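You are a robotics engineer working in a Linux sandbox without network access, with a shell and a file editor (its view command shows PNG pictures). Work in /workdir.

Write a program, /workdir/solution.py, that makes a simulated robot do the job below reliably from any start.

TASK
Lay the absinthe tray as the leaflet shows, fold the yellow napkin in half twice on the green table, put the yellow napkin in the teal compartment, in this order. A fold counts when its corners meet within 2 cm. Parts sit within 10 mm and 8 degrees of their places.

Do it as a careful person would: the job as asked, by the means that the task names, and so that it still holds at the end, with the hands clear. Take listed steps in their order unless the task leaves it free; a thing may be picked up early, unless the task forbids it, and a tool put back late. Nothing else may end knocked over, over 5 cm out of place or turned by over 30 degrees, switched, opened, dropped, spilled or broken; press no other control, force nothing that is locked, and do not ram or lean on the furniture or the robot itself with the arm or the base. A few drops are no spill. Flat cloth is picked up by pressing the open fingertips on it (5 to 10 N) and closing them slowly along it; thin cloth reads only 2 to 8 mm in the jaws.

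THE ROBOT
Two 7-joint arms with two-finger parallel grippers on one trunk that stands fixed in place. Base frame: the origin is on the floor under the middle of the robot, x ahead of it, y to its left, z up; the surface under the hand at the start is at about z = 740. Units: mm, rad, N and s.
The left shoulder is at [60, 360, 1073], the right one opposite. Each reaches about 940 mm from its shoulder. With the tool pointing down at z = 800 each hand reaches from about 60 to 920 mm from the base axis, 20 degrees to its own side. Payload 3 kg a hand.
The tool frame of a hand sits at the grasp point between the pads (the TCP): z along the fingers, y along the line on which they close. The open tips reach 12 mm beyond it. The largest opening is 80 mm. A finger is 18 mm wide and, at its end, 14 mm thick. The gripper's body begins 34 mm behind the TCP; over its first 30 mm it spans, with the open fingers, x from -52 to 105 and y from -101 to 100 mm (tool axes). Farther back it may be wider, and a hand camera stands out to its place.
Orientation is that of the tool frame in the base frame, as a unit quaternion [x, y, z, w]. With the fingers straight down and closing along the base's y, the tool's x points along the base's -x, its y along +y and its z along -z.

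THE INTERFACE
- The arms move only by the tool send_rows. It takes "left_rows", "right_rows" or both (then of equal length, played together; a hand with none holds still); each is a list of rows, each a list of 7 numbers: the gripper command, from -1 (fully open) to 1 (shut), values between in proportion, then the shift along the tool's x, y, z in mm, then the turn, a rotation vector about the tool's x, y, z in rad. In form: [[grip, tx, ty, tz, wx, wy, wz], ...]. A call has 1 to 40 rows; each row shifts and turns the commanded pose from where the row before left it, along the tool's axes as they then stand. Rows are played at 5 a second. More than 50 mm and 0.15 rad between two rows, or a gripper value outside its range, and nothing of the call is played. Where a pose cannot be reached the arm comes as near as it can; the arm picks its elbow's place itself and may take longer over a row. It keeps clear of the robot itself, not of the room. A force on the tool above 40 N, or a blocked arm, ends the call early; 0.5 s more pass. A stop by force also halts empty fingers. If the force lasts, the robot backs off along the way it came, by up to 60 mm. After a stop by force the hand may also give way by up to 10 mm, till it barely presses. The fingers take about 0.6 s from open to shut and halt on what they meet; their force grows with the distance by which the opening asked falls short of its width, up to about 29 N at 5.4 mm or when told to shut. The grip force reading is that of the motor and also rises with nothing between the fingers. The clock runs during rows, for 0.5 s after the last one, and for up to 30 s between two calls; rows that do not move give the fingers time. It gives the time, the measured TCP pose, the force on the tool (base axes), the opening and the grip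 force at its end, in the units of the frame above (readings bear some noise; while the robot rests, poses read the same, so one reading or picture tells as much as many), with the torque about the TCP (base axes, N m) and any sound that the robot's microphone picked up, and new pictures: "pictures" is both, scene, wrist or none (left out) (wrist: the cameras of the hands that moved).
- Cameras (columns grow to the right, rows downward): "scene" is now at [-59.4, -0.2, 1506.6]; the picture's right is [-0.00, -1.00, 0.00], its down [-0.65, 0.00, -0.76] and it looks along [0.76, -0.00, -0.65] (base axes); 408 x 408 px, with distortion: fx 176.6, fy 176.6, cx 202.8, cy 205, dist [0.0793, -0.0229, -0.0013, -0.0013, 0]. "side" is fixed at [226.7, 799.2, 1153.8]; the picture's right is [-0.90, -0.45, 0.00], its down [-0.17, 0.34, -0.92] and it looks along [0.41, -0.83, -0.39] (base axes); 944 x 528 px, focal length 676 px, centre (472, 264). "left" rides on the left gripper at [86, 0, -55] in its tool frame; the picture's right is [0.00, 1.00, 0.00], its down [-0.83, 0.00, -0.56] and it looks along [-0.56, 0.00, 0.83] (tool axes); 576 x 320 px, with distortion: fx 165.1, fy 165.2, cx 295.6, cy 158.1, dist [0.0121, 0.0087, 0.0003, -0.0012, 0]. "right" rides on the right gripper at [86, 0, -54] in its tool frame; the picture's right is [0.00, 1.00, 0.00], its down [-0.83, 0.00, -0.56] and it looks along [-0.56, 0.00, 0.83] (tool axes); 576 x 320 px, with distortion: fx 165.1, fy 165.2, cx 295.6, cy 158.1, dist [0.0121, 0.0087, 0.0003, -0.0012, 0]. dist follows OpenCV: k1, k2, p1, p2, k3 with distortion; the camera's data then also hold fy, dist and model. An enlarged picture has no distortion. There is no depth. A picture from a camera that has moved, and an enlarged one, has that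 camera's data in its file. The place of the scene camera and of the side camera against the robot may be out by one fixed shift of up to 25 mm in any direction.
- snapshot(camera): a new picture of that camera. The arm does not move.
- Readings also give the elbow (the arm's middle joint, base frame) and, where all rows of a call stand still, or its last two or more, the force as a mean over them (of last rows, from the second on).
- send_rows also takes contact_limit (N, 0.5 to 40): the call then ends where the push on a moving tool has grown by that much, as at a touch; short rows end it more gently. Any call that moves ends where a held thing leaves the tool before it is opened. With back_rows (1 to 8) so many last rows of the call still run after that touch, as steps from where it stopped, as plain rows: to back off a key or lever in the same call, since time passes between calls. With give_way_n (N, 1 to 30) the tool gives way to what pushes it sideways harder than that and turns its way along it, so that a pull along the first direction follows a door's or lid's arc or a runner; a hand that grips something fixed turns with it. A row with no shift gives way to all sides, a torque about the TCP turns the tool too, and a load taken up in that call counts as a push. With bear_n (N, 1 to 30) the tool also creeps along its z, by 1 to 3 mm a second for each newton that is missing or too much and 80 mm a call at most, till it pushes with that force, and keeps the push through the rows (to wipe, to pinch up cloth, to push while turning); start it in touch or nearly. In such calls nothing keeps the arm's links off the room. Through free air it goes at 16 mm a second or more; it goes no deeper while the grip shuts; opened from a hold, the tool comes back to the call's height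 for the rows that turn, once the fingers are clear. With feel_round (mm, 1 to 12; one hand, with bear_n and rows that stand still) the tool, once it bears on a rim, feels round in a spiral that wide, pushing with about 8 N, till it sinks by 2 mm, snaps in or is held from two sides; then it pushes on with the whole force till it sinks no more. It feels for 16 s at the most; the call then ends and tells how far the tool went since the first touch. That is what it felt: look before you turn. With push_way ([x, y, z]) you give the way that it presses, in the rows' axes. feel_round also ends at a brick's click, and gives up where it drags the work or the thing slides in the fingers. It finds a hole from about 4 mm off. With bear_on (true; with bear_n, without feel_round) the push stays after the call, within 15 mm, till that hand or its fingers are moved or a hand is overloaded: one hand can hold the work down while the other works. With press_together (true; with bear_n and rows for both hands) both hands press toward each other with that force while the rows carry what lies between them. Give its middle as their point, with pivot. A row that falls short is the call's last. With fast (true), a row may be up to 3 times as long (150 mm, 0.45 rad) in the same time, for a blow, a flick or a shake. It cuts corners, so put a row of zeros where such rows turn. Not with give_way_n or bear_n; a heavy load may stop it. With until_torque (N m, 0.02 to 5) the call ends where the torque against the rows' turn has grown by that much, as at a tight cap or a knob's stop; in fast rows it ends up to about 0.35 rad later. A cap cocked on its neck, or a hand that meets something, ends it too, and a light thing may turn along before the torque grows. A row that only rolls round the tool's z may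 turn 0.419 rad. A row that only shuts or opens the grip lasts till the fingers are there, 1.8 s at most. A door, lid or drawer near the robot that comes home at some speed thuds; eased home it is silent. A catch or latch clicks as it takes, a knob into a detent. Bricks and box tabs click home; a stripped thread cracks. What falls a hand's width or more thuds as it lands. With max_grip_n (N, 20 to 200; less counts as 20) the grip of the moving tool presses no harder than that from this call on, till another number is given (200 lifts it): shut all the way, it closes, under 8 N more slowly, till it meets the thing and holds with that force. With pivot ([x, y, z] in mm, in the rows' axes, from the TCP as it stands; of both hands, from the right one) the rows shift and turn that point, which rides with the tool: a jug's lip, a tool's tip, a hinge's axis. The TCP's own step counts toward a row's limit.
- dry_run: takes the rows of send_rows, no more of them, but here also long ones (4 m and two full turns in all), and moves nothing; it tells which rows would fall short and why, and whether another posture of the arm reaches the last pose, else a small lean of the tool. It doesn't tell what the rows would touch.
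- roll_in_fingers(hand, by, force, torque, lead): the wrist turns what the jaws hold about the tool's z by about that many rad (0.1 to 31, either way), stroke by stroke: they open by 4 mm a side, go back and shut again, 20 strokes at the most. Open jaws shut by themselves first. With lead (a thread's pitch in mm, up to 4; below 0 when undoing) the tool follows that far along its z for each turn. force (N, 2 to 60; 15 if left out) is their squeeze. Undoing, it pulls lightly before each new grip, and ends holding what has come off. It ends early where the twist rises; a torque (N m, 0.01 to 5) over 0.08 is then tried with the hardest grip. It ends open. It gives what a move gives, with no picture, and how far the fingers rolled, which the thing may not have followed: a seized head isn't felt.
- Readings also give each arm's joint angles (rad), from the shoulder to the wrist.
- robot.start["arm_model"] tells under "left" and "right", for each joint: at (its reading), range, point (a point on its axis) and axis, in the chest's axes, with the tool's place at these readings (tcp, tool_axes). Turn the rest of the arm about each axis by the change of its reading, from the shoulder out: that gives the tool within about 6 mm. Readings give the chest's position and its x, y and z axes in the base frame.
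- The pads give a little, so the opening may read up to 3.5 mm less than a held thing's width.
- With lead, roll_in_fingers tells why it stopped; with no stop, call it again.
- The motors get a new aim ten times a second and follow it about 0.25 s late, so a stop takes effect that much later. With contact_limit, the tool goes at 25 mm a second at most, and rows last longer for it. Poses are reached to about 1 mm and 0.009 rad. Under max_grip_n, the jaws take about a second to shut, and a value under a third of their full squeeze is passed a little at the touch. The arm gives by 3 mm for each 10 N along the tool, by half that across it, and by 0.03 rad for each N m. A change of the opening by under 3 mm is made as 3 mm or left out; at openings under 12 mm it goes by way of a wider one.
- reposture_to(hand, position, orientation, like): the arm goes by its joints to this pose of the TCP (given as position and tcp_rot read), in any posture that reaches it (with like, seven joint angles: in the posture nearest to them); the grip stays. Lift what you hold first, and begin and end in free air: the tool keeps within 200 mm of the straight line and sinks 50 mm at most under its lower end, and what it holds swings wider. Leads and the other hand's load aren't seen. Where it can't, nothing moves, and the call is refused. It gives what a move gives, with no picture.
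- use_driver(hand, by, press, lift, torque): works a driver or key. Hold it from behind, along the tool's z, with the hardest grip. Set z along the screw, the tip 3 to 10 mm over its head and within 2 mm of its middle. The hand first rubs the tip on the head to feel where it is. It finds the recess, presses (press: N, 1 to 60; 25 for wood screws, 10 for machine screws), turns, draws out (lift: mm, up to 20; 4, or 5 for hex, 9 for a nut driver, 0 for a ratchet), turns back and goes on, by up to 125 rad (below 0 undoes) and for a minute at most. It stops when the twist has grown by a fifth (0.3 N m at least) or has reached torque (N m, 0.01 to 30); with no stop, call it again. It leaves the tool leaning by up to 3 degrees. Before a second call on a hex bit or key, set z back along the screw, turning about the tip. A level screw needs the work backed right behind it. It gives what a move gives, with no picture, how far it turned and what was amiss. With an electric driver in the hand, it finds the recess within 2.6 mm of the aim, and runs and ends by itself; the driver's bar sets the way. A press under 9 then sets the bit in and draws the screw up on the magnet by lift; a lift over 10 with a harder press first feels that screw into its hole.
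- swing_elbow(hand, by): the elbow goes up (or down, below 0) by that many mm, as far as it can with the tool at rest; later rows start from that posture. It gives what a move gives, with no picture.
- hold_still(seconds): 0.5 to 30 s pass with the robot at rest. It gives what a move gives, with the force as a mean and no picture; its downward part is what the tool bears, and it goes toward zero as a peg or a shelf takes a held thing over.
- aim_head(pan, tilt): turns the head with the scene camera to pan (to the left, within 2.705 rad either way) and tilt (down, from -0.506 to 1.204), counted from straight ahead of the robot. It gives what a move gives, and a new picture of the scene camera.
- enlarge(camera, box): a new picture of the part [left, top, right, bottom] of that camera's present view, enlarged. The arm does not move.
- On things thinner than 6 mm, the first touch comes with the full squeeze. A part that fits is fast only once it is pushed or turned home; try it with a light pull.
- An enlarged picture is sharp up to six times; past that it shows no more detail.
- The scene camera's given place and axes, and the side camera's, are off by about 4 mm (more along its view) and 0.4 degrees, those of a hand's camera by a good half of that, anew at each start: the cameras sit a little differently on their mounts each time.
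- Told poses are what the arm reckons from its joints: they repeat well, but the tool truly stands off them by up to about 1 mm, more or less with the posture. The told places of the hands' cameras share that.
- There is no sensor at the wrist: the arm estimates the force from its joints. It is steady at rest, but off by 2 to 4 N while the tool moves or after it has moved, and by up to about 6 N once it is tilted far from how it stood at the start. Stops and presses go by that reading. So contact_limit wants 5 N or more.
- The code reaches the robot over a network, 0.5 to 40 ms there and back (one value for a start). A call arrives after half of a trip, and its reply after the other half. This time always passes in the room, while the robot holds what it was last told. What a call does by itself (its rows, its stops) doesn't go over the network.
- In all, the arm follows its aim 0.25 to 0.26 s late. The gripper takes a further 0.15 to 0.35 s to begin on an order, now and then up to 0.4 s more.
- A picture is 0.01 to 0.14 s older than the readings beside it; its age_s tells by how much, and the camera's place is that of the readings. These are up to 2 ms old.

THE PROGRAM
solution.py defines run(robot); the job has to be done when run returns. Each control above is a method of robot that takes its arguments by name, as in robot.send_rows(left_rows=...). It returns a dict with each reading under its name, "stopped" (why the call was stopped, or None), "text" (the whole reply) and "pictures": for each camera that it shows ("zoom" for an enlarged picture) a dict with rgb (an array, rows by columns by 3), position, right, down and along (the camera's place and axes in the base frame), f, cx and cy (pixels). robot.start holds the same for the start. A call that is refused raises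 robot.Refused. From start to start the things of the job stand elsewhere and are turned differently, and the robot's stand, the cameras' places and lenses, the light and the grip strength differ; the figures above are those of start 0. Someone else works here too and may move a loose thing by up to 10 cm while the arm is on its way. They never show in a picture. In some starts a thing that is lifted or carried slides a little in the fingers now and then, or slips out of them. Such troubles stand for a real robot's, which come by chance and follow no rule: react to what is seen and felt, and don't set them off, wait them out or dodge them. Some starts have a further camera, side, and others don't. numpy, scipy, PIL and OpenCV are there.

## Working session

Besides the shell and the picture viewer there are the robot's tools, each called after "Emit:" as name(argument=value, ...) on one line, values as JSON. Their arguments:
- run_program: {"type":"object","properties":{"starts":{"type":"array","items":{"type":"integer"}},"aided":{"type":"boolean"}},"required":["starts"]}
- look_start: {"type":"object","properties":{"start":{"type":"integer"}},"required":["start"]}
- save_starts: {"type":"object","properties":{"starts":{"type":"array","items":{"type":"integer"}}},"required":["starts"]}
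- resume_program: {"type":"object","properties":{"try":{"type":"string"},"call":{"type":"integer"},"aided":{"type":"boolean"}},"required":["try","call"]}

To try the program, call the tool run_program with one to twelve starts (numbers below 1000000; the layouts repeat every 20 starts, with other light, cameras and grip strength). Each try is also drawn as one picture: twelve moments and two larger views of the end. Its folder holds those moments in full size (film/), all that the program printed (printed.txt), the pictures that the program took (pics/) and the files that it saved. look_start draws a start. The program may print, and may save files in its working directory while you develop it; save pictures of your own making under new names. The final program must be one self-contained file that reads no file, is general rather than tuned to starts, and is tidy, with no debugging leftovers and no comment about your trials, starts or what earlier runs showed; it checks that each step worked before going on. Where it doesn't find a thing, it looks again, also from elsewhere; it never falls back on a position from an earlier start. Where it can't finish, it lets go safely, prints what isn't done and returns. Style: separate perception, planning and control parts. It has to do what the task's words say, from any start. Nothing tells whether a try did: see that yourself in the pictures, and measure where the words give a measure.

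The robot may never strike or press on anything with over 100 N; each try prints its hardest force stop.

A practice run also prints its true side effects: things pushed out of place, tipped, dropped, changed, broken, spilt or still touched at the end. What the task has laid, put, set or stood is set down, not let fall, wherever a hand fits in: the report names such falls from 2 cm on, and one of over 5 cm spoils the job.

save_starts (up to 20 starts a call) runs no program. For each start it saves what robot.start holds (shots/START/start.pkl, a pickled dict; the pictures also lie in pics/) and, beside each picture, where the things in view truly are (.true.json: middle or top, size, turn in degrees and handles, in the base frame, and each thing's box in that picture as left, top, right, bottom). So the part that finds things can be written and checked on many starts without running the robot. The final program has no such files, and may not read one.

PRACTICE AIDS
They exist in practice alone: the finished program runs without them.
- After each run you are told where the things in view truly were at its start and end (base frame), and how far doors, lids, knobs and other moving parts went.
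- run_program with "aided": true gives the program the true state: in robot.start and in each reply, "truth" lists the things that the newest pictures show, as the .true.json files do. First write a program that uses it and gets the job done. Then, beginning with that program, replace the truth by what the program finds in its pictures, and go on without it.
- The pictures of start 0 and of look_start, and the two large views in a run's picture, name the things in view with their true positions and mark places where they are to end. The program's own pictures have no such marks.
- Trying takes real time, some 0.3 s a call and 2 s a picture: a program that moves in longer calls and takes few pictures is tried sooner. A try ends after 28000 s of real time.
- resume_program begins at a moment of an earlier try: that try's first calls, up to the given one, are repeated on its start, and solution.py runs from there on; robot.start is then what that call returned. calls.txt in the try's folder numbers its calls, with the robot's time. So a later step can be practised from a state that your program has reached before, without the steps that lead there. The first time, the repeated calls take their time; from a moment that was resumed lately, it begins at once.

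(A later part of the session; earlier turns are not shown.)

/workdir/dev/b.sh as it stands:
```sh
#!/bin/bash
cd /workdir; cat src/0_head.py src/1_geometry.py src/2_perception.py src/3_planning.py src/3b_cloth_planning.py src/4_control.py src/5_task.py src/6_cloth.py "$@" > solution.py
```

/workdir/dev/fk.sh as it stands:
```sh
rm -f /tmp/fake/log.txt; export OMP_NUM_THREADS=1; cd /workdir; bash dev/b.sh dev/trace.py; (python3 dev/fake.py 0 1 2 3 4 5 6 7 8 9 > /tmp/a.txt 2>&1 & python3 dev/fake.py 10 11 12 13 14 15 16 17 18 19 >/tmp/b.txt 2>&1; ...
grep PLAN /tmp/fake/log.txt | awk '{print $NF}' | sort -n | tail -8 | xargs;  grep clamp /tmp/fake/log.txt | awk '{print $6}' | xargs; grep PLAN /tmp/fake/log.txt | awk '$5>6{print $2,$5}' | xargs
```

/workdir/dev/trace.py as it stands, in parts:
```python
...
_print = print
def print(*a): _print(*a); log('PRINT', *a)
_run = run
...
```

```bash
cd /workdir; cat src/4_control.py src/5_task.py src/6_cloth.py
```

```text
# ======================================================================== control

class Arms:
    """Turns paths into rows. A path is a list of poses, each with or without a jaw opening."""

    def __init__(self, robot):
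        self.robot = robot
        self.reading = robot.start
        self.asked = {hand: self.opening(hand) for hand in HANDS}
        self.linkages = {hand: Linkage(hand, robot.start) for hand in HANDS}

    def pose(self, hand):
        turn = Rotation.from_quat(self.reading[hand + '_tcp_rot']) * Rotation.from_euler('y', math.pi)
        angles = turn.as_euler('ZYX') * [1, -1, -1]
        return wound(hand, [*self.reading[hand + '_position'], *angles])

    def opening(self, hand):
        return self.reading[hand + '_opening']

    def holds(self, hand):
        return self.asked[hand] < 1 and self.opening(hand) > 0.5

    def angles(self, hand):
        return np.array(self.reading[hand + '_joint angles'])

    def play(self, paths, step=45, turn=0.14, jaw_step=80, rest=0, **options):
        """Plays the paths of one or both hands in step; returns why they were stopped, or None."""
        lines = {}
        for hand, path in paths.items():
            line = [np.append(self.pose(hand), self.asked[hand])]
            for pose in path:
                line.append(np.append(pose, line[-1][6])[:7])
            lines[hand] = np.array(line)
        counts = np.max([np.maximum(step_counts(line, step, turn),
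                                    np.ceil(np.abs(np.diff(line[:, 6])) / jaw_step).astype(int))
                         for line in lines.values()], axis=0)
        rows = {hand: self.rows(np.vstack([line[0], divided(line, counts), *[line[-1]] * rest]))
                for hand, line in lines.items()}
        for first in range(0, counts.sum() + rest, 40):
            chunk = {hand + '_rows': rows[hand][first:first + 40] for hand in rows}
            self.reading = self.robot.send_rows(**chunk, **options)
            for hand in rows:
                self.asked[hand] = 40 * (1 - chunk[hand + '_rows'][-1][0])
            if self.reading['stopped']:
                return self.reading['stopped']
        return None

    @staticmethod
    def rows(line):
        axes = tool_axes(line)
        shifts = np.einsum('kji,kj->ki', axes[:-1], np.diff(line[:, :3], axis=0))
        turns = Rotation.from_matrix(np.einsum('kji,kjl->kil', axes[:-1], axes[1:])).as_rotvec()
        return np.column_stack([np.clip(1 - line[1:, 6] / 40, -1, 1), shifts, turns]).tolist()

    def move(self, paths, slack=5, **options):
        """As play, for moves that have to arrive."""
        stopped = self.play(paths, **options)
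        if stopped:
            raise Trouble(stopped)
        for hand, path in paths.items():
            if np.linalg.norm(self.pose(hand)[:3] - path[-1][:3]) > slack:
                raise Trouble(f'the {hand} hand fell short')

    def nudge(self, shifts, **options):
        return self.play({hand: [shifted(self.pose(hand), by)] for hand, by in shifts.items()},
                         **options)

    def jaws(self, hands, opening, jaw_step=80, rest=2, **options):
        """Opens or shuts the fingers in place; a first touch may end a call, so it is repeated."""
        for _ in range(3):
            if not self.play({hand: [np.append(self.pose(hand), opening)] for hand in hands},
                             jaw_step=jaw_step, rest=rest, **options):
                break

    def wait(self, hands, rows, **options):
        self.nudge({hand: np.zeros(3) for hand in hands}, rest=rows - 1, **options)

    def press(self, hand, force, touch):
        """Presses down with a force, which the arm's give of about 2 N per mm tells best."""
        start = self.pose(hand)[2]
        depth = start - touch + 0.8
        self.nudge({hand: -UP * depth}, step=3, rest=2)
        given = depth - (start - self.pose(hand)[2])
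        self.nudge({hand: -UP * (force / 2 - given)}, rest=2)

    def reposture(self, hand, pose, like):
        try:
            self.reading = self.robot.reposture_to(
                hand=hand, position=pose[:3].tolist(), like=like.tolist(),
                orientation=Rotation.from_matrix(tool_axes(pose)).as_quat().tolist())
        except self.robot.Refused:
            return False
        return True

    def unwind(self, hand, stride=0.3):
        """Long moves wind an arm toward the ends of its joints; this takes the twist out."""
        pose, reached, linkage = self.pose(hand), self.angles(hand), self.linkages[hand]
        for posture in linkage.unwinding(reached, *linkage.forward(reached)[:2]):
            if np.abs(posture - reached).max() > stride:
                reached = posture
                if not self.reposture(hand, pose, posture):
                    break

    def can_follow(self, hand, path):
        line = np.array([np.append(self.pose(hand), 80), *path])
        reply = self.robot.dry_run(**{hand + '_rows': self.rows(line)})
        return 'fall short' not in reply['text']



# ======================================================================== the job

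def parking(hand):
    return pose_at((380, 540 * SIDE[hand], 1050))


class Worker:
    """What all steps share: the arms, the eyes and what is known of the scene."""

    def __init__(self, robot):
        self.arms = Arms(robot)
        self.eyes = Eyes(robot, self.arms)
        self.scene, self.laid = self.eyes.scene, []
        self.planner = Planner(self.scene, self.arms.linkages)

    def travel(self, hand, pose, opening=None, load=(), skip=(), **options):
        """Takes a hand to a pose by a clear route; the jaws change only once it is there."""
        self.arms.unwind(hand)
        start = self.arms.pose(hand)
        path = list(self.planner.route(hand, start, wound(hand, pose), self.arms.angles(hand),
                                       self.arms.opening(hand), load, skip))
        if opening is not None:
            path.append(np.append(path[-1], opening))
        self.arms.move({hand: path}, slack=12, turn=0.145, rest=1, **options)
        self.arms.unwind(hand)

    def rise(self, hand, height):
        """Lifts a hand straight out from among the things."""
        pose = self.arms.pose(hand)
        if pose[2] < height - 10:
            top = within_reach(hand, shifted(pose, UP * (height - pose[2])))
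            self.arms.play({hand: [shifted(pose, UP * min(30, height - pose[2])), top]}, step=25)

    def park(self, hand):
        """Takes an empty hand aside, by its joints if the arm cannot follow the route."""
        pose = parking(hand)
        if np.linalg.norm(self.arms.pose(hand)[:3] - pose[:3]) > 20:
            try:
                self.travel(hand, pose)
            except Trouble:
                self.rise(hand, 1100)
                self.arms.reposture(hand, pose, self.arms.linkages[hand].natural(pose))

    def look_from_above(self, hand, point, yaw, height):
        self.park(OTHER[hand])
        self.travel(hand, self.planner.viewpoint(hand, point, yaw, height), 80)

    def survey(self, offsets=(0, -30, 30)):
        """Looks over the table from above all things on it, and from elsewhere if one is missed."""
        arms = self.arms
        arms.play({hand: [np.append(shifted(arms.pose(hand), UP * (1060 - arms.pose(hand)[2])), 80)]
                   for hand in HANDS})
        for offset in offsets:
            for x in (400, 560, 720):
                arms.play({hand: [pose_at((x + offset, y + offset, 1060), 0, -19 * DEG)]
                           for hand, y in zip(HANDS, (270, -290))}, rest=1)
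                self.eyes.glance(near=x == 400)
            missed = self.eyes.take_stock(self.laid)
            if not missed:
                return
        raise Unfinished('not found: ' + ', '.join(missed))

    def persist(self, step, tries):
        """Repeats a step until it reports that it is done, looking anew after each trouble."""
        for attempt in range(tries):
            try:
                if step():
                    return
            except Trouble as trouble:
                print(f'Looking again: {trouble}')
                self.let_go_safely()
                for hand in HANDS:
                    self.park(hand)
                self.survey(np.roll((-30, 30, 0), attempt))
        raise Unfinished(f'given up after {tries} tries')

    def let_go_safely(self):
        """Lowers what the fingers still hold until it rests, opens them and lifts the hands."""
        arms = self.arms
        holding = [hand for hand in HANDS if arms.holds(hand)]
        if holding:
            arms.play({hand: [shifted(arms.pose(hand), UP * (TABLE + 22 - arms.pose(hand)[2]))]
                       for hand in holding}, step=5, contact_limit=5)
        for hand in holding:
            arms.jaws([hand], min(80, arms.opening(hand) + 24), jaw_step=6)
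        for hand in HANDS:
            self.rise(hand, 940)


class TrayLayer:
    """Puts the parts on the tray."""

    def __init__(self, worker):
        self.worker, self.arms, self.eyes = worker, worker.arms, worker.eyes
        self.scene, self.planner, self.laid = worker.scene, worker.planner, worker.laid

    def lay_next(self):
        """One transfer of the next part toward its place; True once all parts are laid."""
        name = PARTS[len(self.laid)]
        move = self.planner.next_transfer(name, self.eyes.napkin)
        self.worker.park(OTHER[move.hand])
        if not self.approach(move):
            return False
        if self.planner.misfit(name) > 1:
            self.pick(move)
            self.put(move)
            if move.spot is not None:
                return False
        if self.inspect(move):
            self.laid.append(name)
        return len(self.laid) == len(PARTS)

    def grasp_pose(self, move):
        return wound(move.hand, placed(self.scene[move.name], move.grasp))

    def approach(self, move):
        """Comes down over the part, looking on the way; False if it has to be planned anew."""
        name, hand, grip = move.name, move.hand, GRIPS[move.name]
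        over_top = HEIGHT[name] + 14 - move.grasp[2]
        planned = self.scene[name]
        for height in (110, 25, 25, 25):
            before = self.scene[name]
            hover = shifted(self.grasp_pose(move), UP * (over_top + height))
            if height > 50:
                self.worker.travel(hand, within_reach(hand, hover), grip.opening)
            else:
                self.arms.move({hand: [hover]}, step=30, rest=1)
            view = self.eyes.look_at(hand, name, 200 if height > 50 else 150)
            if not self.eyes.confirm(name, [view], before, 12 if before[2] > TABLE + 100 else 35):
                raise Trouble(f'the {name} is not where it was')
            now = self.scene[name]
            if distance(planned, now) > 12 or abs(wrap(now[3] - planned[3])) > 10 * DEG:
                break
            if height < 50 and distance(before, now) < 3.5:
                return True
        return False

    def pick(self, move):
        name, hand, arms = move.name, move.hand, self.arms
        grasp = self.grasp_pose(move)
        arms.move({hand: [shifted(grasp, UP * (HEIGHT[name] + 22 - move.grasp[2]))]}, step=10)
        arms.play({hand: [grasp]}, step=5, contact_limit=6)
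        if arms.pose(hand)[2] > grasp[2] + 4:
            arms.play({hand: [grasp]}, step=3, contact_limit=6)
        if arms.pose(hand)[2] > grasp[2] + 4:
            raise Trouble(f'the fingers met something over the {name}')
        arms.jaws([hand], 0, jaw_step=6)
        self.check_hold(move)

    def check_hold(self, move):
        grip = GRIPS[move.name]
        if not grip.narrowest <= self.arms.opening(move.hand) <= grip.widest:
            raise Trouble(f'the {move.name} is not in the fingers')

    def put(self, move):
        """Carries the part to where it is to go, or back if that cannot be done."""
        name, hand, taken = move.name, move.hand, self.arms.pose(move.hand)
        try:
            self.arms.move({hand: [shifted(taken, UP * (70 if name == 'saucer' else 30))]}, step=10)
            self.bring_over(move, self.planner.release_pose(move, move.release))
            if move.spot is None and self.eyes.has_moved(hand, SUPPORT[name]):
                if SUPPORT[name] in self.laid:
                    self.laid.pop()
                raise Trouble(f'the {SUPPORT[name]} has moved')
            held = self.planner.slid(move, self.arms.opening(hand))
            release = self.planner.release_pose(move, held)
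            self.arms.move({hand: [shifted(release, UP * 22)]}, step=10)
            self.check_hold(move)
        except Trouble:
            if self.arms.holds(hand):
                back = wound(hand, placed(spun(self.scene[name], move.grasp[3] - move.release[3]),
                                          move.release))
                self.bring_over(move, back)
                self.set_down(move, back)
            raise
        self.set_down(move, release)
        self.scene[name] = spun(self.planner.goal(name) if move.spot is None else move.spot,
                                move.spin)

    def bring_over(self, move, pose):
        self.check_hold(move)
        self.worker.travel(move.hand, shifted(pose, UP * 35), skip=(move.name,), step=30,
                           load=load_points(move.name, move.release))
        self.check_hold(move)

    def set_down(self, move, pose):
        """Lowers the part until it rests, lets it go and leaves it."""
        name, hand, arms = move.name, move.hand, self.arms
        arms.play({hand: [pose]}, step=3, contact_limit=5)
        if arms.pose(hand)[2] > pose[2] + 2:
            arms.play({hand: [pose]}, step=2, contact_limit=5)
        arms.jaws([hand], GRIPS[name].release, jaw_step=4)
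        away = shifted(pose, -tool_axes(pose)[:, 2] * 22 if name == 'saucer' else UP * 22)
        arms.play({hand: [away]}, step=5)
        hover = shifted(away, UP * (HEIGHT[name] + 60 - move.release[2]))
        arms.play({hand: [np.append(within_reach(hand, hover), max(60, GRIPS[name].release))]},
                  step=25, rest=1)

    def inspect(self, move):
        """Whether the part is in its place, looking from further sides where that is in doubt."""
        name, hand, eyes = move.name, move.hand, self.eyes
        expected, yaw, views = self.scene[name], self.arms.pose(hand)[3], []
        for turn in (0, 60, -60):
            if views:
                top = expected[:3] + UP * HEIGHT[name]
                self.worker.look_from_above(hand, top, yaw + turn * DEG, 190)
            views.append(eyes.look_at(hand, name, 130 if name == 'cube' else 200))
            if name == 'carafe':
                eyes.confirm('tray', views, self.scene['tray'], 6, 0.03)
            found = eyes.confirm(name, views, expected, 4 if name == 'cube' and not turn else 14)
            if found and self.planner.misfit(name) < 1:
                return True
        if not found:
            raise Trouble(f'the {name} is not where it was put')
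        return False

class NapkinFolder:
    """Folds the napkin twice and takes it to the tray."""

    def __init__(self, worker):
        self.worker, self.arms, self.eyes = worker, worker.arms, worker.eyes
        self.scene, self.planner = worker.scene, ClothPlanner(worker.planner)

    def look_at_napkin(self, hand, yaw, height):
        self.worker.look_from_above(hand, self.eyes.napkin.mean(axis=0), yaw, height)

    def holds(self, way):
        """The frame midway between the hands, and their poses in it."""
        poses = {hand: self.arms.pose(hand) for hand in HANDS}
        frame = np.array([*(poses['left'] + poses['right'])[:3] / 2, way])
        return frame, {hand: seen_from(frame, pose) for hand, pose in poses.items()}

    def postures(self):
        return {hand: (self.arms.pose(hand), self.arms.angles(hand)) for hand in HANDS}

    def carry(self, frames, holds, **options):
        self.arms.move(pair_paths(frames, holds), slack=12, **options)

    def let_go(self):
        self.arms.jaws(HANDS, 30, jaw_step=15, rest=0)
        self.arms.nudge({hand: UP * 60 for hand in HANDS})
        self.arms.nudge({hand: UP * 120 for hand in HANDS})

    def check_pinches(self, least):
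        """Lets the cloth down again unless each hand has enough of it."""
        if any(self.arms.opening(hand) < thickness for hand, thickness in least.items()):
            self.arms.nudge({hand: UP * (TABLE + 18 - self.arms.pose(hand)[2]) for hand in HANDS},
                            step=10)
            self.let_go()
            return False
        return True

    def slide_flat(self, corners, slide):
        """Draws the flat napkin sideways under the open fingertips."""
        arms, hand = self.arms, 'left' if slide > 0 else 'right'
        frame, holds = self.planner.side_pinches(corners)
        pose = wound(hand, placed(frame, holds[hand]))
        self.worker.park(OTHER[hand])
        self.worker.travel(hand, shifted(pose, UP * 50), 80)
        arms.move({hand: [shifted(pose, UP * 6)]}, step=25, rest=2)
        arms.press(hand, 5, TABLE + 13.5)
        arms.nudge({hand: slide * heading(frame[3] + math.pi / 2)}, step=8, bear_n=5)
        arms.nudge({hand: UP * 80}, step=20)
        self.eyes.napkin = corners + [0, slide, 0]

    def fold_first(self):
        arms = self.arms
        self.look_at_napkin('left', 0, 380)
        corners = self.eyes.flat_napkin('left')
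        slide = self.planner.room_making(corners)
        if slide:
            self.slide_flat(corners, slide)
            return False
        frame, holds = self.planner.side_pinches(corners)
        for hand, path in pair_paths([shifted(frame, UP * 190)], holds).items():
            self.worker.travel(hand, path[0], 60)
        frame, holds = self.planner.side_pinches(self.eyes.napkin_sides())
        laying = placed(self.planner.first_lane(holds, self.postures()), self.planner.FIRST_LAYING)
        self.carry([shifted(frame, UP * 50), shifted(frame, UP * 4)], holds, step=30)
        arms.wait(HANDS, 6, bear_n=7)
        arms.jaws(HANDS, 0, jaw_step=4, rest=0, bear_n=7)
        arms.wait(HANDS, 3)
        frame, holds = self.holds(frame[3])
        arms.nudge({hand: UP * 30 for hand in HANDS}, step=15)
        if not self.check_pinches({'left': 0.5, 'right': 0.5}):
            return False
        hanging = shifted(frame, UP * 172)
        self.carry([hanging], holds, step=15)
        self.carry([(hanging + laying[0]) / 2, laying[0]], holds, step=20, turn=0.08, rest=3)
        self.carry(laying[1:], holds, step=48)
        self.let_go()
        self.eyes.napkin = placed(laying[-1], lattice((-130, 20), (-150, 150), (-18,)))
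        return True

    def pinch_crease(self, strip):
        """Pinches up a ridge at the open edges, then takes that ridge at the first crease too."""
        arms, pinches = self.arms, self.planner.crease_pinches(strip)
        across = heading(strip[3])
        self.worker.travel('left', shifted(pinches['left'], UP * 150 - 60 * across), 60)
        self.worker.travel('right', shifted(pinches['right'], UP * 150 + 40 * across), 46)
        for heights in ((60, 82), (24, 46), (19, 41)):
            arms.move({hand: [shifted(pinches[hand], UP * z)] for hand, z in zip(HANDS, heights)},
                      step=30, rest=2 * (heights[0] < 20))
        arms.press('left', 7, TABLE + 15.2)
        arms.jaws(['left'], 0, jaw_step=4, rest=3)
        arms.nudge({'left': UP * 28.5}, step=10, rest=2)
        arms.nudge({'right': -UP * 22}, step=11, rest=2)
        arms.press('right', 3, TABLE + 15.6)
        arms.jaws(['right'], 0, jaw_step=4, rest=3)
        arms.nudge({'right': UP * 1.5})
        height = arms.pose('right')[2] + 25 - strip[2]
        arms.play({hand: [shifted(pose, UP * height)] for hand, pose in pinches.items()}, step=10)

    def fold_second(self):
        arms = self.arms
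        self.look_at_napkin('left', self.planner.FIRST_WAY, 260)
        strip = self.eyes.strip('left', self.planner.FIRST_WAY)
        self.pinch_crease(strip)
        if not self.check_pinches({'left': 2.3, 'right': 2.1}):
            return False
        way, across = strip[3] + math.pi / 2, heading(strip[3])
        frame, holds = self.holds(way)
        hanging = placed(frame, (-20, 0, TABLE + 190.5 - frame[2], 0))
        self.carry([hanging], holds, step=15, rest=2)
        arms.nudge({'left': -12 * across, 'right': 12 * across}, step=1, contact_limit=5)
        frame, holds = self.holds(way)
        end = self.planner.second_lane(holds, self.postures())
        for attempt, swerve in enumerate((30, 50, 65, 40, 65, 55, 30, 60)):
            laying = placed(end, self.planner.swerving(swerve))
            if attempt:
                lifting = placed(end, [(-105, -15, 100, 0), (-155, -swerve, 185, 0)])
                self.carry([*lifting, laying[0]], holds, step=25, rest=3)
                for hand in HANDS:
                    arms.unwind(hand, stride=0.15)
            else:
                self.carry(laying[:1], holds, step=20, turn=0.07, rest=3)
            self.carry(laying[1:], holds, step=15)
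            loose = self.eyes.loose_tips(placed(end, (-130, 65, -14)))
            if np.linalg.norm(loose - loose[:, None], axis=-1).max() < 10 + attempt:
                break
        self.let_go()
        self.eyes.napkin = placed(end, lattice((-135, 15), (-85, 65), (-12,)))
        return True

    def push_to_edge(self):
        """Slides the folded napkin, by its closed corner, till the loose corners overhang."""
        arms, aim = self.arms, self.scene['table'][0] - 36
        self.look_at_napkin('right', 0, 300)
        loose, closed = self.eyes.folded_napkin('right')
        if loose[0] < aim + 6:
            return loose
        back = unit(closed - loose)
        pose = pose_at((*closed[:2], TABLE + 13.5), bearing(back))
        self.worker.travel('right', shifted(pose, 8 * back + UP * 50), 44)
        arms.move({'right': [shifted(pose, 8 * back + UP * 8)]}, step=25)
        arms.move({'right': [shifted(pose, 8 * back)]}, step=4)
        offset = loose - self.eyes.loose_tips(loose)[0]
        pose = shifted(pose, -13 * back)
        for most in (300, 25, 10):
            missing = min(most, (loose[0] - aim) / back[0])
            if missing < 3:
                break
            pose, loose = shifted(pose, -missing * back), loose - missing * back
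            arms.move({'right': [pose]}, step=8)
            seen = self.eyes.loose_tips(loose)[0] + offset
            if distance(seen, loose) < 40:
                loose = seen
        arms.move({'right': [shifted(pose, 15 * back), shifted(pose, 15 * back + UP * 100)]}, step=20)
        self.eyes.napkin = np.array([loose, pose[:3]])
        return loose

    def clamp(self, loose):
        """Takes all four loose corners at the table's edge; False if they are missed."""
        arms = self.arms
        lookout = pose_at((self.scene['table'][0] + 25, loose[1], TABLE + 150), math.pi / 2)
        self.worker.travel('right', lookout, 80)
        tip = self.eyes.overhang('right', loose * [1, 1, 0] + UP * (TABLE + 1))
        if tip[0] > self.scene['table'][0] - 25:
            return False
        for lean in np.array([32, 27, 22, 19]) * DEG:
            approach, closing = self.planner.edge_clamp(tip, lean)
            if arms.can_follow('right', approach + closing):
                break
        else:
            raise Trouble('the napkin cannot be reached at the edge of the table')
        arms.move({'right': approach}, step=25)
        arms.play({'right': closing}, step=4, jaw_step=6)
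        arms.jaws(['right'], 0, rest=4)
        if arms.opening('right') > 2.5:
            return True
        arms.play({'right': closing[::-1] + approach[::-1]}, step=10, jaw_step=10)
        return False

    def stow(self):
        arms, path = self.arms, self.planner.tray_laying()
        if not self.clamp(self.push_to_edge()):
            return False
        arms.move({'right': self.planner.peeling(arms.pose('right'))}, step=15, rest=2, slack=15)
        self.worker.travel('right', path[0], load=self.planner.HANGING, step=25)
        arms.wait(['right'], 3)
        if not arms.holds('right'):
            raise Trouble('the napkin has slipped from the fingers')
        arms.move({'right': path[1:]}, step=15, slack=10)
        arms.play({'right': [np.append(path[-1], 76)]}, rest=4)
        arms.play({'right': [shifted(path[-1], UP * 60)]}, step=10)
        self.worker.look_from_above('right', placed(self.scene['tray'], COMPARTMENT), 0, 320)
        if not self.eyes.napkin_in_tray('right'):
            raise Unfinished('the napkin is not seen lying within the compartment')
        return True


def run(robot):
    worker = Worker(robot)
    layer, folder = TrayLayer(worker), NapkinFolder(worker)
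    steps = [('laying the tray', layer.lay_next, 40),
             ('the first fold', folder.fold_first, 6),
             ('the second fold', folder.fold_second, 4),
             ('putting the napkin in the teal compartment', folder.stow, 4)]
    try:
        worker.survey()
        while steps:
            worker.persist(*steps[0][1:])
            steps.pop(0)
    except (Unfinished, robot.Refused) as reason:
        print(f"Not done: {', '.join(step[0] for step in steps)} ({reason})")
    worker.let_go_safely()
```

```bash
cd /workdir; sed -i 's/^def print(\*a): _print(\*a); log/def print(*a, **k): _print(*a, **k); log/' dev/trace.py; time bash dev/fk.sh
```

```text
0 calls 155 rows 1842 rep 13 dev 6  j1/3/5 max [1.29 0.77 1.52] 4s
1 calls 169 rows 1953 rep 19 dev 5 fold2:0.37(l6) j1/3/5 max [1.19 1.23 1.64] 5s
2 calls 129 rows 1664 rep 13 dev 7 glass:0.37(l7) spoon:0.38(l7) j1/3/5 max [1.75 1.46 1.33] 3s
3 calls 143 rows 1829 rep 21 dev 6 carafe:0.37(r4) spoon:0.29(l7) j1/3/5 max [2.   1.44 1.77] 6s
4 calls 169 rows 1980 rep 9 dev 5 cube:0.37(r2) j1/3/5 max [1.08 0.63 1.73] 6s
5 calls 142 rows 1745 rep 17 dev 6  j1/3/5 max [1.25 0.84 1.56] 3s
6 calls 143 rows 1814 rep 18 dev 6 stow:0.25(r2) j1/3/5 max [1.36 1.33 1.38] 5s
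7 calls 137 rows 1697 rep 20 dev 7 carafe:0.38(r4) j1/3/5 max [1.36 0.81 1.11] 3s
8 calls 169 rows 2006 rep 10 dev 4  j1/3/5 max [1.01 0.66 1.79] 6s
9 calls 150 rows 1836 rep 10 dev 4  j1/3/5 max [1.07 0.69 1.77] 6s
10 calls 143 rows 1776 rep 27 dev 6 fold1:0.36(r4) fold2:0.34(l4) j1/3/5 max [1.54 1.09 1.85] 3s
11 calls 170 rows 2028 rep 15 dev 6 cube:0.35(r2) j1/3/5 max [0.99 0.63 1.79] 6s
12 calls 129 rows 1660 rep 30 dev 5 carafe:0.31(r4) spoon:0.36(r2) fold1:0.36(r4) fold2:0.35(l6) stow:0.20(r7) j1/3/5 max [1.23 1.06 1.79] 4s
13 calls 157 rows 1889 rep 16 dev 5 carafe:0.36(r4) spoon:0.36(l7) j1/3/5 max [1.82 1.44 1.77] 6s
14 calls 142 rows 1790 rep 17 dev 5 carafe:0.40(r2) saucer:0.38(r7) j1/3/5 max [1.56 1.16 1.7 ] 3s
15 calls 155 rows 1890 rep 11 dev 5 cube:0.36(r2) j1/3/5 max [1.02 0.67 1.79] 5s
16 calls 128 rows 1588 rep 16 dev 7  j1/3/5 max [1.44 0.81 1.62] 3s
17 calls 148 rows 1781 rep 19 dev 7  j1/3/5 max [1.37 0.85 1.28] 5s
18 calls 156 rows 1874 rep 21 dev 7 spoon:0.39(r4) j1/3/5 max [1.18 0.75 1.76] 5s
19 calls 149 rows 1798 rep 15 dev 5  j1/3/5 max [1.34 0.8  1.44] 3s
1.5 1.8 1.9 1.9 2.0 2.2 2.2 2.3
32 32 32 32 32 32 32 32 32 32 32 32 32 32 32 32 32 32 32 32
saucer 6.1 cube 17.7 spoon 9.4 spoon 6.1 carafe 9.7 cube 12.1 cube 10.0 cube 7.8 saucer 6.1 cube 7.9
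real	0m46.577s
user	1m30.108s
sys	0m0.127s
```

Emit:
run_program(starts=[420,421,422,423,424,425], aided=true)

```text
start 420: the program ran to its end; ended at 422 s after 205 calls; force stops 0; side effects: none; picture: runs/065_start420/film.png
truly, at the start (base frame, mm): walnut serving tray middle [602.0, -323.0, 751.0], turned -109.0 degrees; corked water carafe middle [806.0, 349.0, 794.0], turned 2.0 degrees; green-rimmed saucer middle [556.0, 222.0, 749.0], turned -172.0 degrees; absinthe glass middle [692.0, 263.0, 803.0], turned -173.0 degrees; slotted spoon middle [488.0, 363.0, 760.0], turned -179.0 degrees; sugar cube middle [726.0, 91.0, 748.0], turned 171.0 degrees; yellow napkin middle [566.0, 4.0, 740.0], its own corners [[403.0, 154.0, 741.0], [416.0, -148.0, 741.0], [720.0, -141.0, 741.0], [706.0, 162.0, 741.0]], 100% lying open; green table top [720.0, 0.0, 740.0], turned -90.0 degrees; teal compartment top [539.0, -302.0, 746.0], turned -109.0 degrees; spoon rest middle [507.0, 363.0, 749.0], turned -89.0 degrees; leaflet middle [916.0, 16.0, 873.0], turned -89.0 degrees
truly, at the end (base frame, mm): walnut serving tray middle [602.0, -323.0, 751.0], turned -109.0 degrees; corked water carafe middle [682.0, -414.0, 800.0], turned -107.0 degrees; green-rimmed saucer middle [713.0, -314.0, 755.0], turned 113.0 degrees; absinthe glass middle [713.0, -316.0, 814.0], turned 139.0 degrees; slotted spoon middle [720.0, -295.0, 880.0], turned 72.0 degrees; sugar cube middle [713.0, -319.0, 888.0], turned -108.0 degrees; yellow napkin middle [543.0, -303.0, 750.0], its own corners [[629.0, -273.0, 755.0], [621.0, -258.0, 754.0], [620.0, -258.0, 753.0], [626.0, -262.0, 751.0]], 28% lying open; green table top [720.0, 0.0, 740.0],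 turned -90.0 degrees; teal compartment top [539.0, -302.0, 746.0], turned -109.0 degrees; spoon rest middle [507.0, 363.0, 749.0], turned -89.0 degrees

start 421: the program ran to its end; ended at 565 s after 282 calls; force stops 0; side effects: none; picture: runs/065_start421/film.png
truly, at the start (base frame, mm): walnut serving tray middle [505.0, -369.0, 751.0], turned -168.0 degrees; corked water carafe middle [699.0, 450.0, 794.0], turned -124.0 degrees; green-rimmed saucer middle [469.0, 252.0, 749.0], turned -116.0 degrees; absinthe glass middle [608.0, 263.0, 803.0], turned -152.0 degrees; slotted spoon middle [464.0, 412.0, 760.0], turned 166.0 degrees; sugar cube middle [714.0, 240.0, 748.0], turned 143.0 degrees; yellow napkin middle [516.0, 4.0, 740.0], its own corners [[353.0, 154.0, 741.0], [366.0, -148.0, 741.0], [670.0, -141.0, 741.0], [656.0, 162.0, 741.0]], 100% lying open; green table top [670.0, 0.0, 740.0], turned -90.0 degrees; teal compartment top [491.0, -305.0, 746.0], turned -168.0 degrees; spoon rest middle [482.0, 408.0, 749.0], turned -104.0 degrees; leaflet middle [811.0, -128.0, 873.0], turned -93.0 degrees
truly, at the end (base frame, mm): walnut serving tray middle [505.0, -369.0, 751.0], turned -168.0 degrees; corked water carafe middle [465.0, -483.0, 800.0], turned 126.0 degrees; green-rimmed saucer middle [564.0, -462.0, 755.0], turned -99.0 degrees; absinthe glass middle [564.0, -461.0, 814.0], turned 176.0 degrees; slotted spoon middle [589.0, -457.0, 880.0], turned 12.0 degrees; sugar cube middle [565.0, -462.0, 888.0], turned 11.0 degrees; yellow napkin middle [504.0, -318.0, 749.0], its own corners [[426.0, -374.0, 747.0], [434.0, -375.0, 749.0], [436.0, -375.0, 748.0], [437.0, -375.0, 747.0]], 26% lying open;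 green table top [670.0, 0.0, 740.0], turned -90.0 degrees; teal compartment top [491.0, -305.0, 746.0], turned -168.0 degrees; leaflet middle [811.0, -128.0, 873.0], turned -93.0 degrees; spoon rest middle [482.0, 408.0, 749.0], turned -104.0 degrees
Looking again: stopped in row 5 (right hand): the held thing left the tool; the commanded pose is now the measured one
Looking again: stopped in row 4 (right hand): the held thing left the tool; the commanded pose is now the measured one
Not done: putting the napkin in the teal compartment (the napkin is not seen lying within the compartment)

start 422: the program ran to its end; ended at 534 s after 264 calls; force stops 0; side effects: none; picture: runs/065_start422/film.png
truly, at the start (base frame, mm): walnut serving tray middle [623.0, -251.0, 751.0], turned 97.0 degrees; corked water carafe middle [813.0, 105.0, 794.0], turned 175.0 degrees; green-rimmed saucer middle [558.0, 295.0, 749.0], turned -115.0 degrees; absinthe glass middle [852.0, 414.0, 803.0], turned -180.0 degrees; slotted spoon middle [596.0, 458.0, 760.0], turned 175.0 degrees; sugar cube middle [695.0, 297.0, 748.0], turned 4.0 degrees; yellow napkin middle [616.0, 54.0, 740.0], its own corners [[453.0, 204.0, 741.0], [466.0, -98.0, 741.0], [770.0, -91.0, 741.0], [756.0, 212.0, 741.0]], 100% lying open; green table top [770.0, 50.0, 740.0], turned -90.0 degrees; teal compartment top [689.0, -243.0, 746.0], turned 97.0 degrees; spoon rest middle [615.0, 456.0, 749.0], turned -95.0 degrees
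truly, at the end (base frame, mm): walnut serving tray middle [623.0, -251.0, 751.0], turned 97.0 degrees; corked water carafe middle [512.0, -201.0, 800.0], turned 108.0 degrees; green-rimmed saucer middle [525.0, -303.0, 755.0], turned -111.0 degrees; absinthe glass middle [525.0, -303.0, 814.0], turned 157.0 degrees; slotted spoon middle [529.0, -327.0, 880.0], turned -83.0 degrees; sugar cube middle [527.0, -301.0, 888.0], turned 7.0 degrees; yellow napkin middle [681.0, -233.0, 749.0], its own corners [[636.0, -314.0, 747.0], [640.0, -314.0, 760.0], [640.0, -314.0, 759.0], [641.0, -315.0, 747.0]], 27% lying open; green table top [770.0, 50.0, 740.0], turned -90.0 degrees; teal compartment top [689.0, -243.0, 746.0], turned 97.0 degrees; spoon rest middle [615.0, 456.0, 749.0], turned -95.0 degrees; leaflet middle [973.0, 94.0, 873.0], turned -86.0 degrees
Looking again: stopped in row 9 (right hand): the held thing left the tool; the commanded pose is now the measured one
Looking again: stopped in row 10 (left hand): the held thing left the tool; the commanded pose is now the measured one

start 423: the program ran to its end; ended at 634 s after 298 calls; force stops 0; side effects: none; picture: runs/065_start423/film.png
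truly, at the start (base frame, mm): walnut serving tray middle [638.0, -368.0, 751.0], turned 100.0 degrees; corked water carafe middle [754.0, 332.0, 794.0], turned 29.0 degrees; green-rimmed saucer middle [451.0, 242.0, 749.0], turned -73.0 degrees; absinthe glass middle [671.0, 218.0, 803.0], turned 71.0 degrees; slotted spoon middle [580.0, 422.0, 760.0], turned -176.0 degrees; sugar cube middle [426.0, 374.0, 748.0], turned -91.0 degrees; yellow napkin middle [566.0, 4.0, 740.0], its own corners [[403.0, 154.0, 741.0], [416.0, -148.0, 741.0], [720.0, -141.0, 741.0], [706.0, 162.0, 741.0]], 100% lying open; green table top [720.0, 0.0, 740.0], turned -90.0 degrees; teal compartment top [703.0, -356.0, 746.0], turned 100.0 degrees; leaflet middle [897.0, 8.0, 873.0], turned -84.0 degrees; spoon rest middle [599.0, 424.0, 749.0], turned -86.0 degrees
truly, at the end (base frame, mm): walnut serving tray middle [638.0, -368.0, 751.0], turned 100.0 degrees; corked water carafe middle [524.0, -330.0, 800.0], turned 25.0 degrees; green-rimmed saucer middle [548.0, -424.0, 755.0], turned -35.0 degrees; absinthe glass middle [546.0, -426.0, 814.0], turned 67.0 degrees; slotted spoon middle [550.0, -452.0, 880.0], turned -80.0 degrees; sugar cube middle [547.0, -426.0, 888.0], turned -171.0 degrees; yellow napkin middle [716.0, -384.0, 757.0], its own corners [[666.0, -404.0, 746.0], [658.0, -461.0, 747.0], [674.0, -457.0, 750.0], [696.0, -460.0, 746.0]], 24% lying open; green table top [720.0, 0.0, 740.0], turned -90.0 degrees; teal compartment top [703.0, -356.0, 746.0], turned 100.0 degrees; spoon rest middle [599.0, 424.0, 749.0], turned -86.0 degrees; leaflet middle [897.0, 8.0, 873.0], turned -84.0 degrees
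Looking again: stopped in row 4 (right hand): the held thing left the tool; the commanded pose is now the measured one

start 424: the program ran to its end; ended at 513 s after 244 calls; force stops 0; side effects: none; picture: runs/065_start424/film.png
truly, at the start (base frame, mm): walnut serving tray middle [656.0, -367.0, 751.0], turned -104.0 degrees; corked water carafe middle [804.0, 340.0, 794.0], turned -155.0 degrees; green-rimmed saucer middle [481.0, 226.0, 749.0], turned 16.0 degrees; absinthe glass middle [694.0, 286.0, 803.0], turned -21.0 degrees; slotted spoon middle [551.0, 387.0, 760.0], turned 178.0 degrees; sugar cube middle [593.0, 309.0, 748.0], turned 170.0 degrees; yellow napkin middle [616.0, 4.0, 740.0], its own corners [[453.0, 154.0, 741.0], [466.0, -148.0, 741.0], [770.0, -140.0, 741.0], [756.0, 162.0, 741.0]], 100% lying open; green table top [770.0, 0.0, 740.0], turned -90.0 degrees; teal compartment top [592.0, -351.0, 746.0], turned -104.0 degrees; leaflet middle [883.0, 65.0, 873.0], turned -88.0 degrees; spoon rest middle [570.0, 386.0, 749.0], turned -92.0 degrees
truly, at the end (base frame, mm): walnut serving tray middle [656.0, -367.0, 751.0], turned -104.0 degrees; corked water carafe middle [740.0, -449.0, 800.0], turned 107.0 degrees; green-rimmed saucer middle [761.0, -348.0, 755.0], turned -61.0 degrees; absinthe glass middle [763.0, -349.0, 814.0], turned -80.0 degrees; slotted spoon middle [769.0, -325.0, 880.0], turned 77.0 degrees; sugar cube middle [765.0, -346.0, 888.0], turned 167.0 degrees; yellow napkin middle [605.0, -365.0, 749.0], its own corners [[681.0, -313.0, 747.0], [673.0, -301.0, 749.0], [671.0, -303.0, 748.0], [676.0, -303.0, 747.0]], 27% lying open; green table top [770.0, 0.0, 740.0], turned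 -90.0 degrees; teal compartment top [592.0, -351.0, 746.0], turned -104.0 degrees; spoon rest middle [570.0, 386.0, 749.0], turned -92.0 degrees
Looking again: stopped in row 3 (right hand): the held thing left the tool; the commanded pose is now the measured one

start 425: the program ran to its end; ended at 616 s after 453 calls; force stops 0; side effects: none; picture: runs/065_start425/film.png
truly, at the start (base frame, mm): walnut serving tray middle [605.0, -377.0, 751.0], turned -17.0 degrees; corked water carafe middle [696.0, 284.0, 794.0], turned -79.0 degrees; green-rimmed saucer middle [504.0, 263.0, 749.0], turned -80.0 degrees; absinthe glass middle [518.0, 469.0, 803.0], turned -133.0 degrees; slotted spoon middle [601.0, 375.0, 760.0], turned 180.0 degrees; sugar cube middle [718.0, 182.0, 748.0], turned 168.0 degrees; yellow napkin middle [650.0, 3.0, 740.0], its own corners [[483.0, 149.0, 741.0], [504.0, -153.0, 741.0], [808.0, -137.0, 741.0], [786.0, 165.0, 741.0]], 100% lying open; green table top [770.0, 0.0, 740.0], turned -90.0 degrees; teal compartment top [586.0, -440.0, 746.0], turned -17.0 degrees; spoon rest middle [620.0, 375.0, 749.0], turned -90.0 degrees
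truly, at the end (base frame, mm): walnut serving tray middle [605.0, -377.0, 751.0], turned -17.0 degrees; corked water carafe middle [692.0, -298.0, 800.0], turned -141.0 degrees; green-rimmed saucer middle [601.0, -271.0, 755.0], turned -154.0 degrees; absinthe glass middle [521.0, 386.0, 814.0], turned -148.0 degrees; slotted spoon middle [606.0, 367.0, 765.0], turned -174.0 degrees; sugar cube middle [718.0, 182.0, 748.0], turned 168.0 degrees; yellow napkin middle [650.0, 3.0, 740.0], its own corners [[483.0, 149.0, 741.0], [504.0, -153.0, 741.0], [808.0, -137.0, 741.0], [786.0, 165.0, 741.0]], 100% lying open; green table top [770.0, 0.0, 740.0], turned -90.0 degrees; teal compartment top [586.0, -440.0, 746.0], turned -17.0 degrees; spoon rest middle [620.0, 375.0, 749.0], turned -90.0 degrees
Looking again: the glass is not in the fingers
Looking again: stopped in row 6 (left hand): the held thing left the tool; the commanded pose is now the measured one
Looking again: the glass is not where it was
Looking again: the glass is not where it was
Looking again: the glass is not where it was
Looking again: the glass is not where it was
Looking again: the glass is not where it was
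Looking again: the glass is not where it was
Looking again: the glass is not where it was
Looking again: the glass is not where it was
Looking again: the glass is not where it was
Looking again: the glass is not where it was
Looking again: the glass is not where it was
Looking again: the glass is not where it was
Looking again: the glass is not where it was
Looking again: the glass is not where it was
Looking again: the glass is not where it was
Looking again: the glass is not where it was
Looking again: the glass is not where it was
Not done: laying the tray, the first fold, the second fold, putting the napkin in the teal compartment (given up after 40 tries)
```

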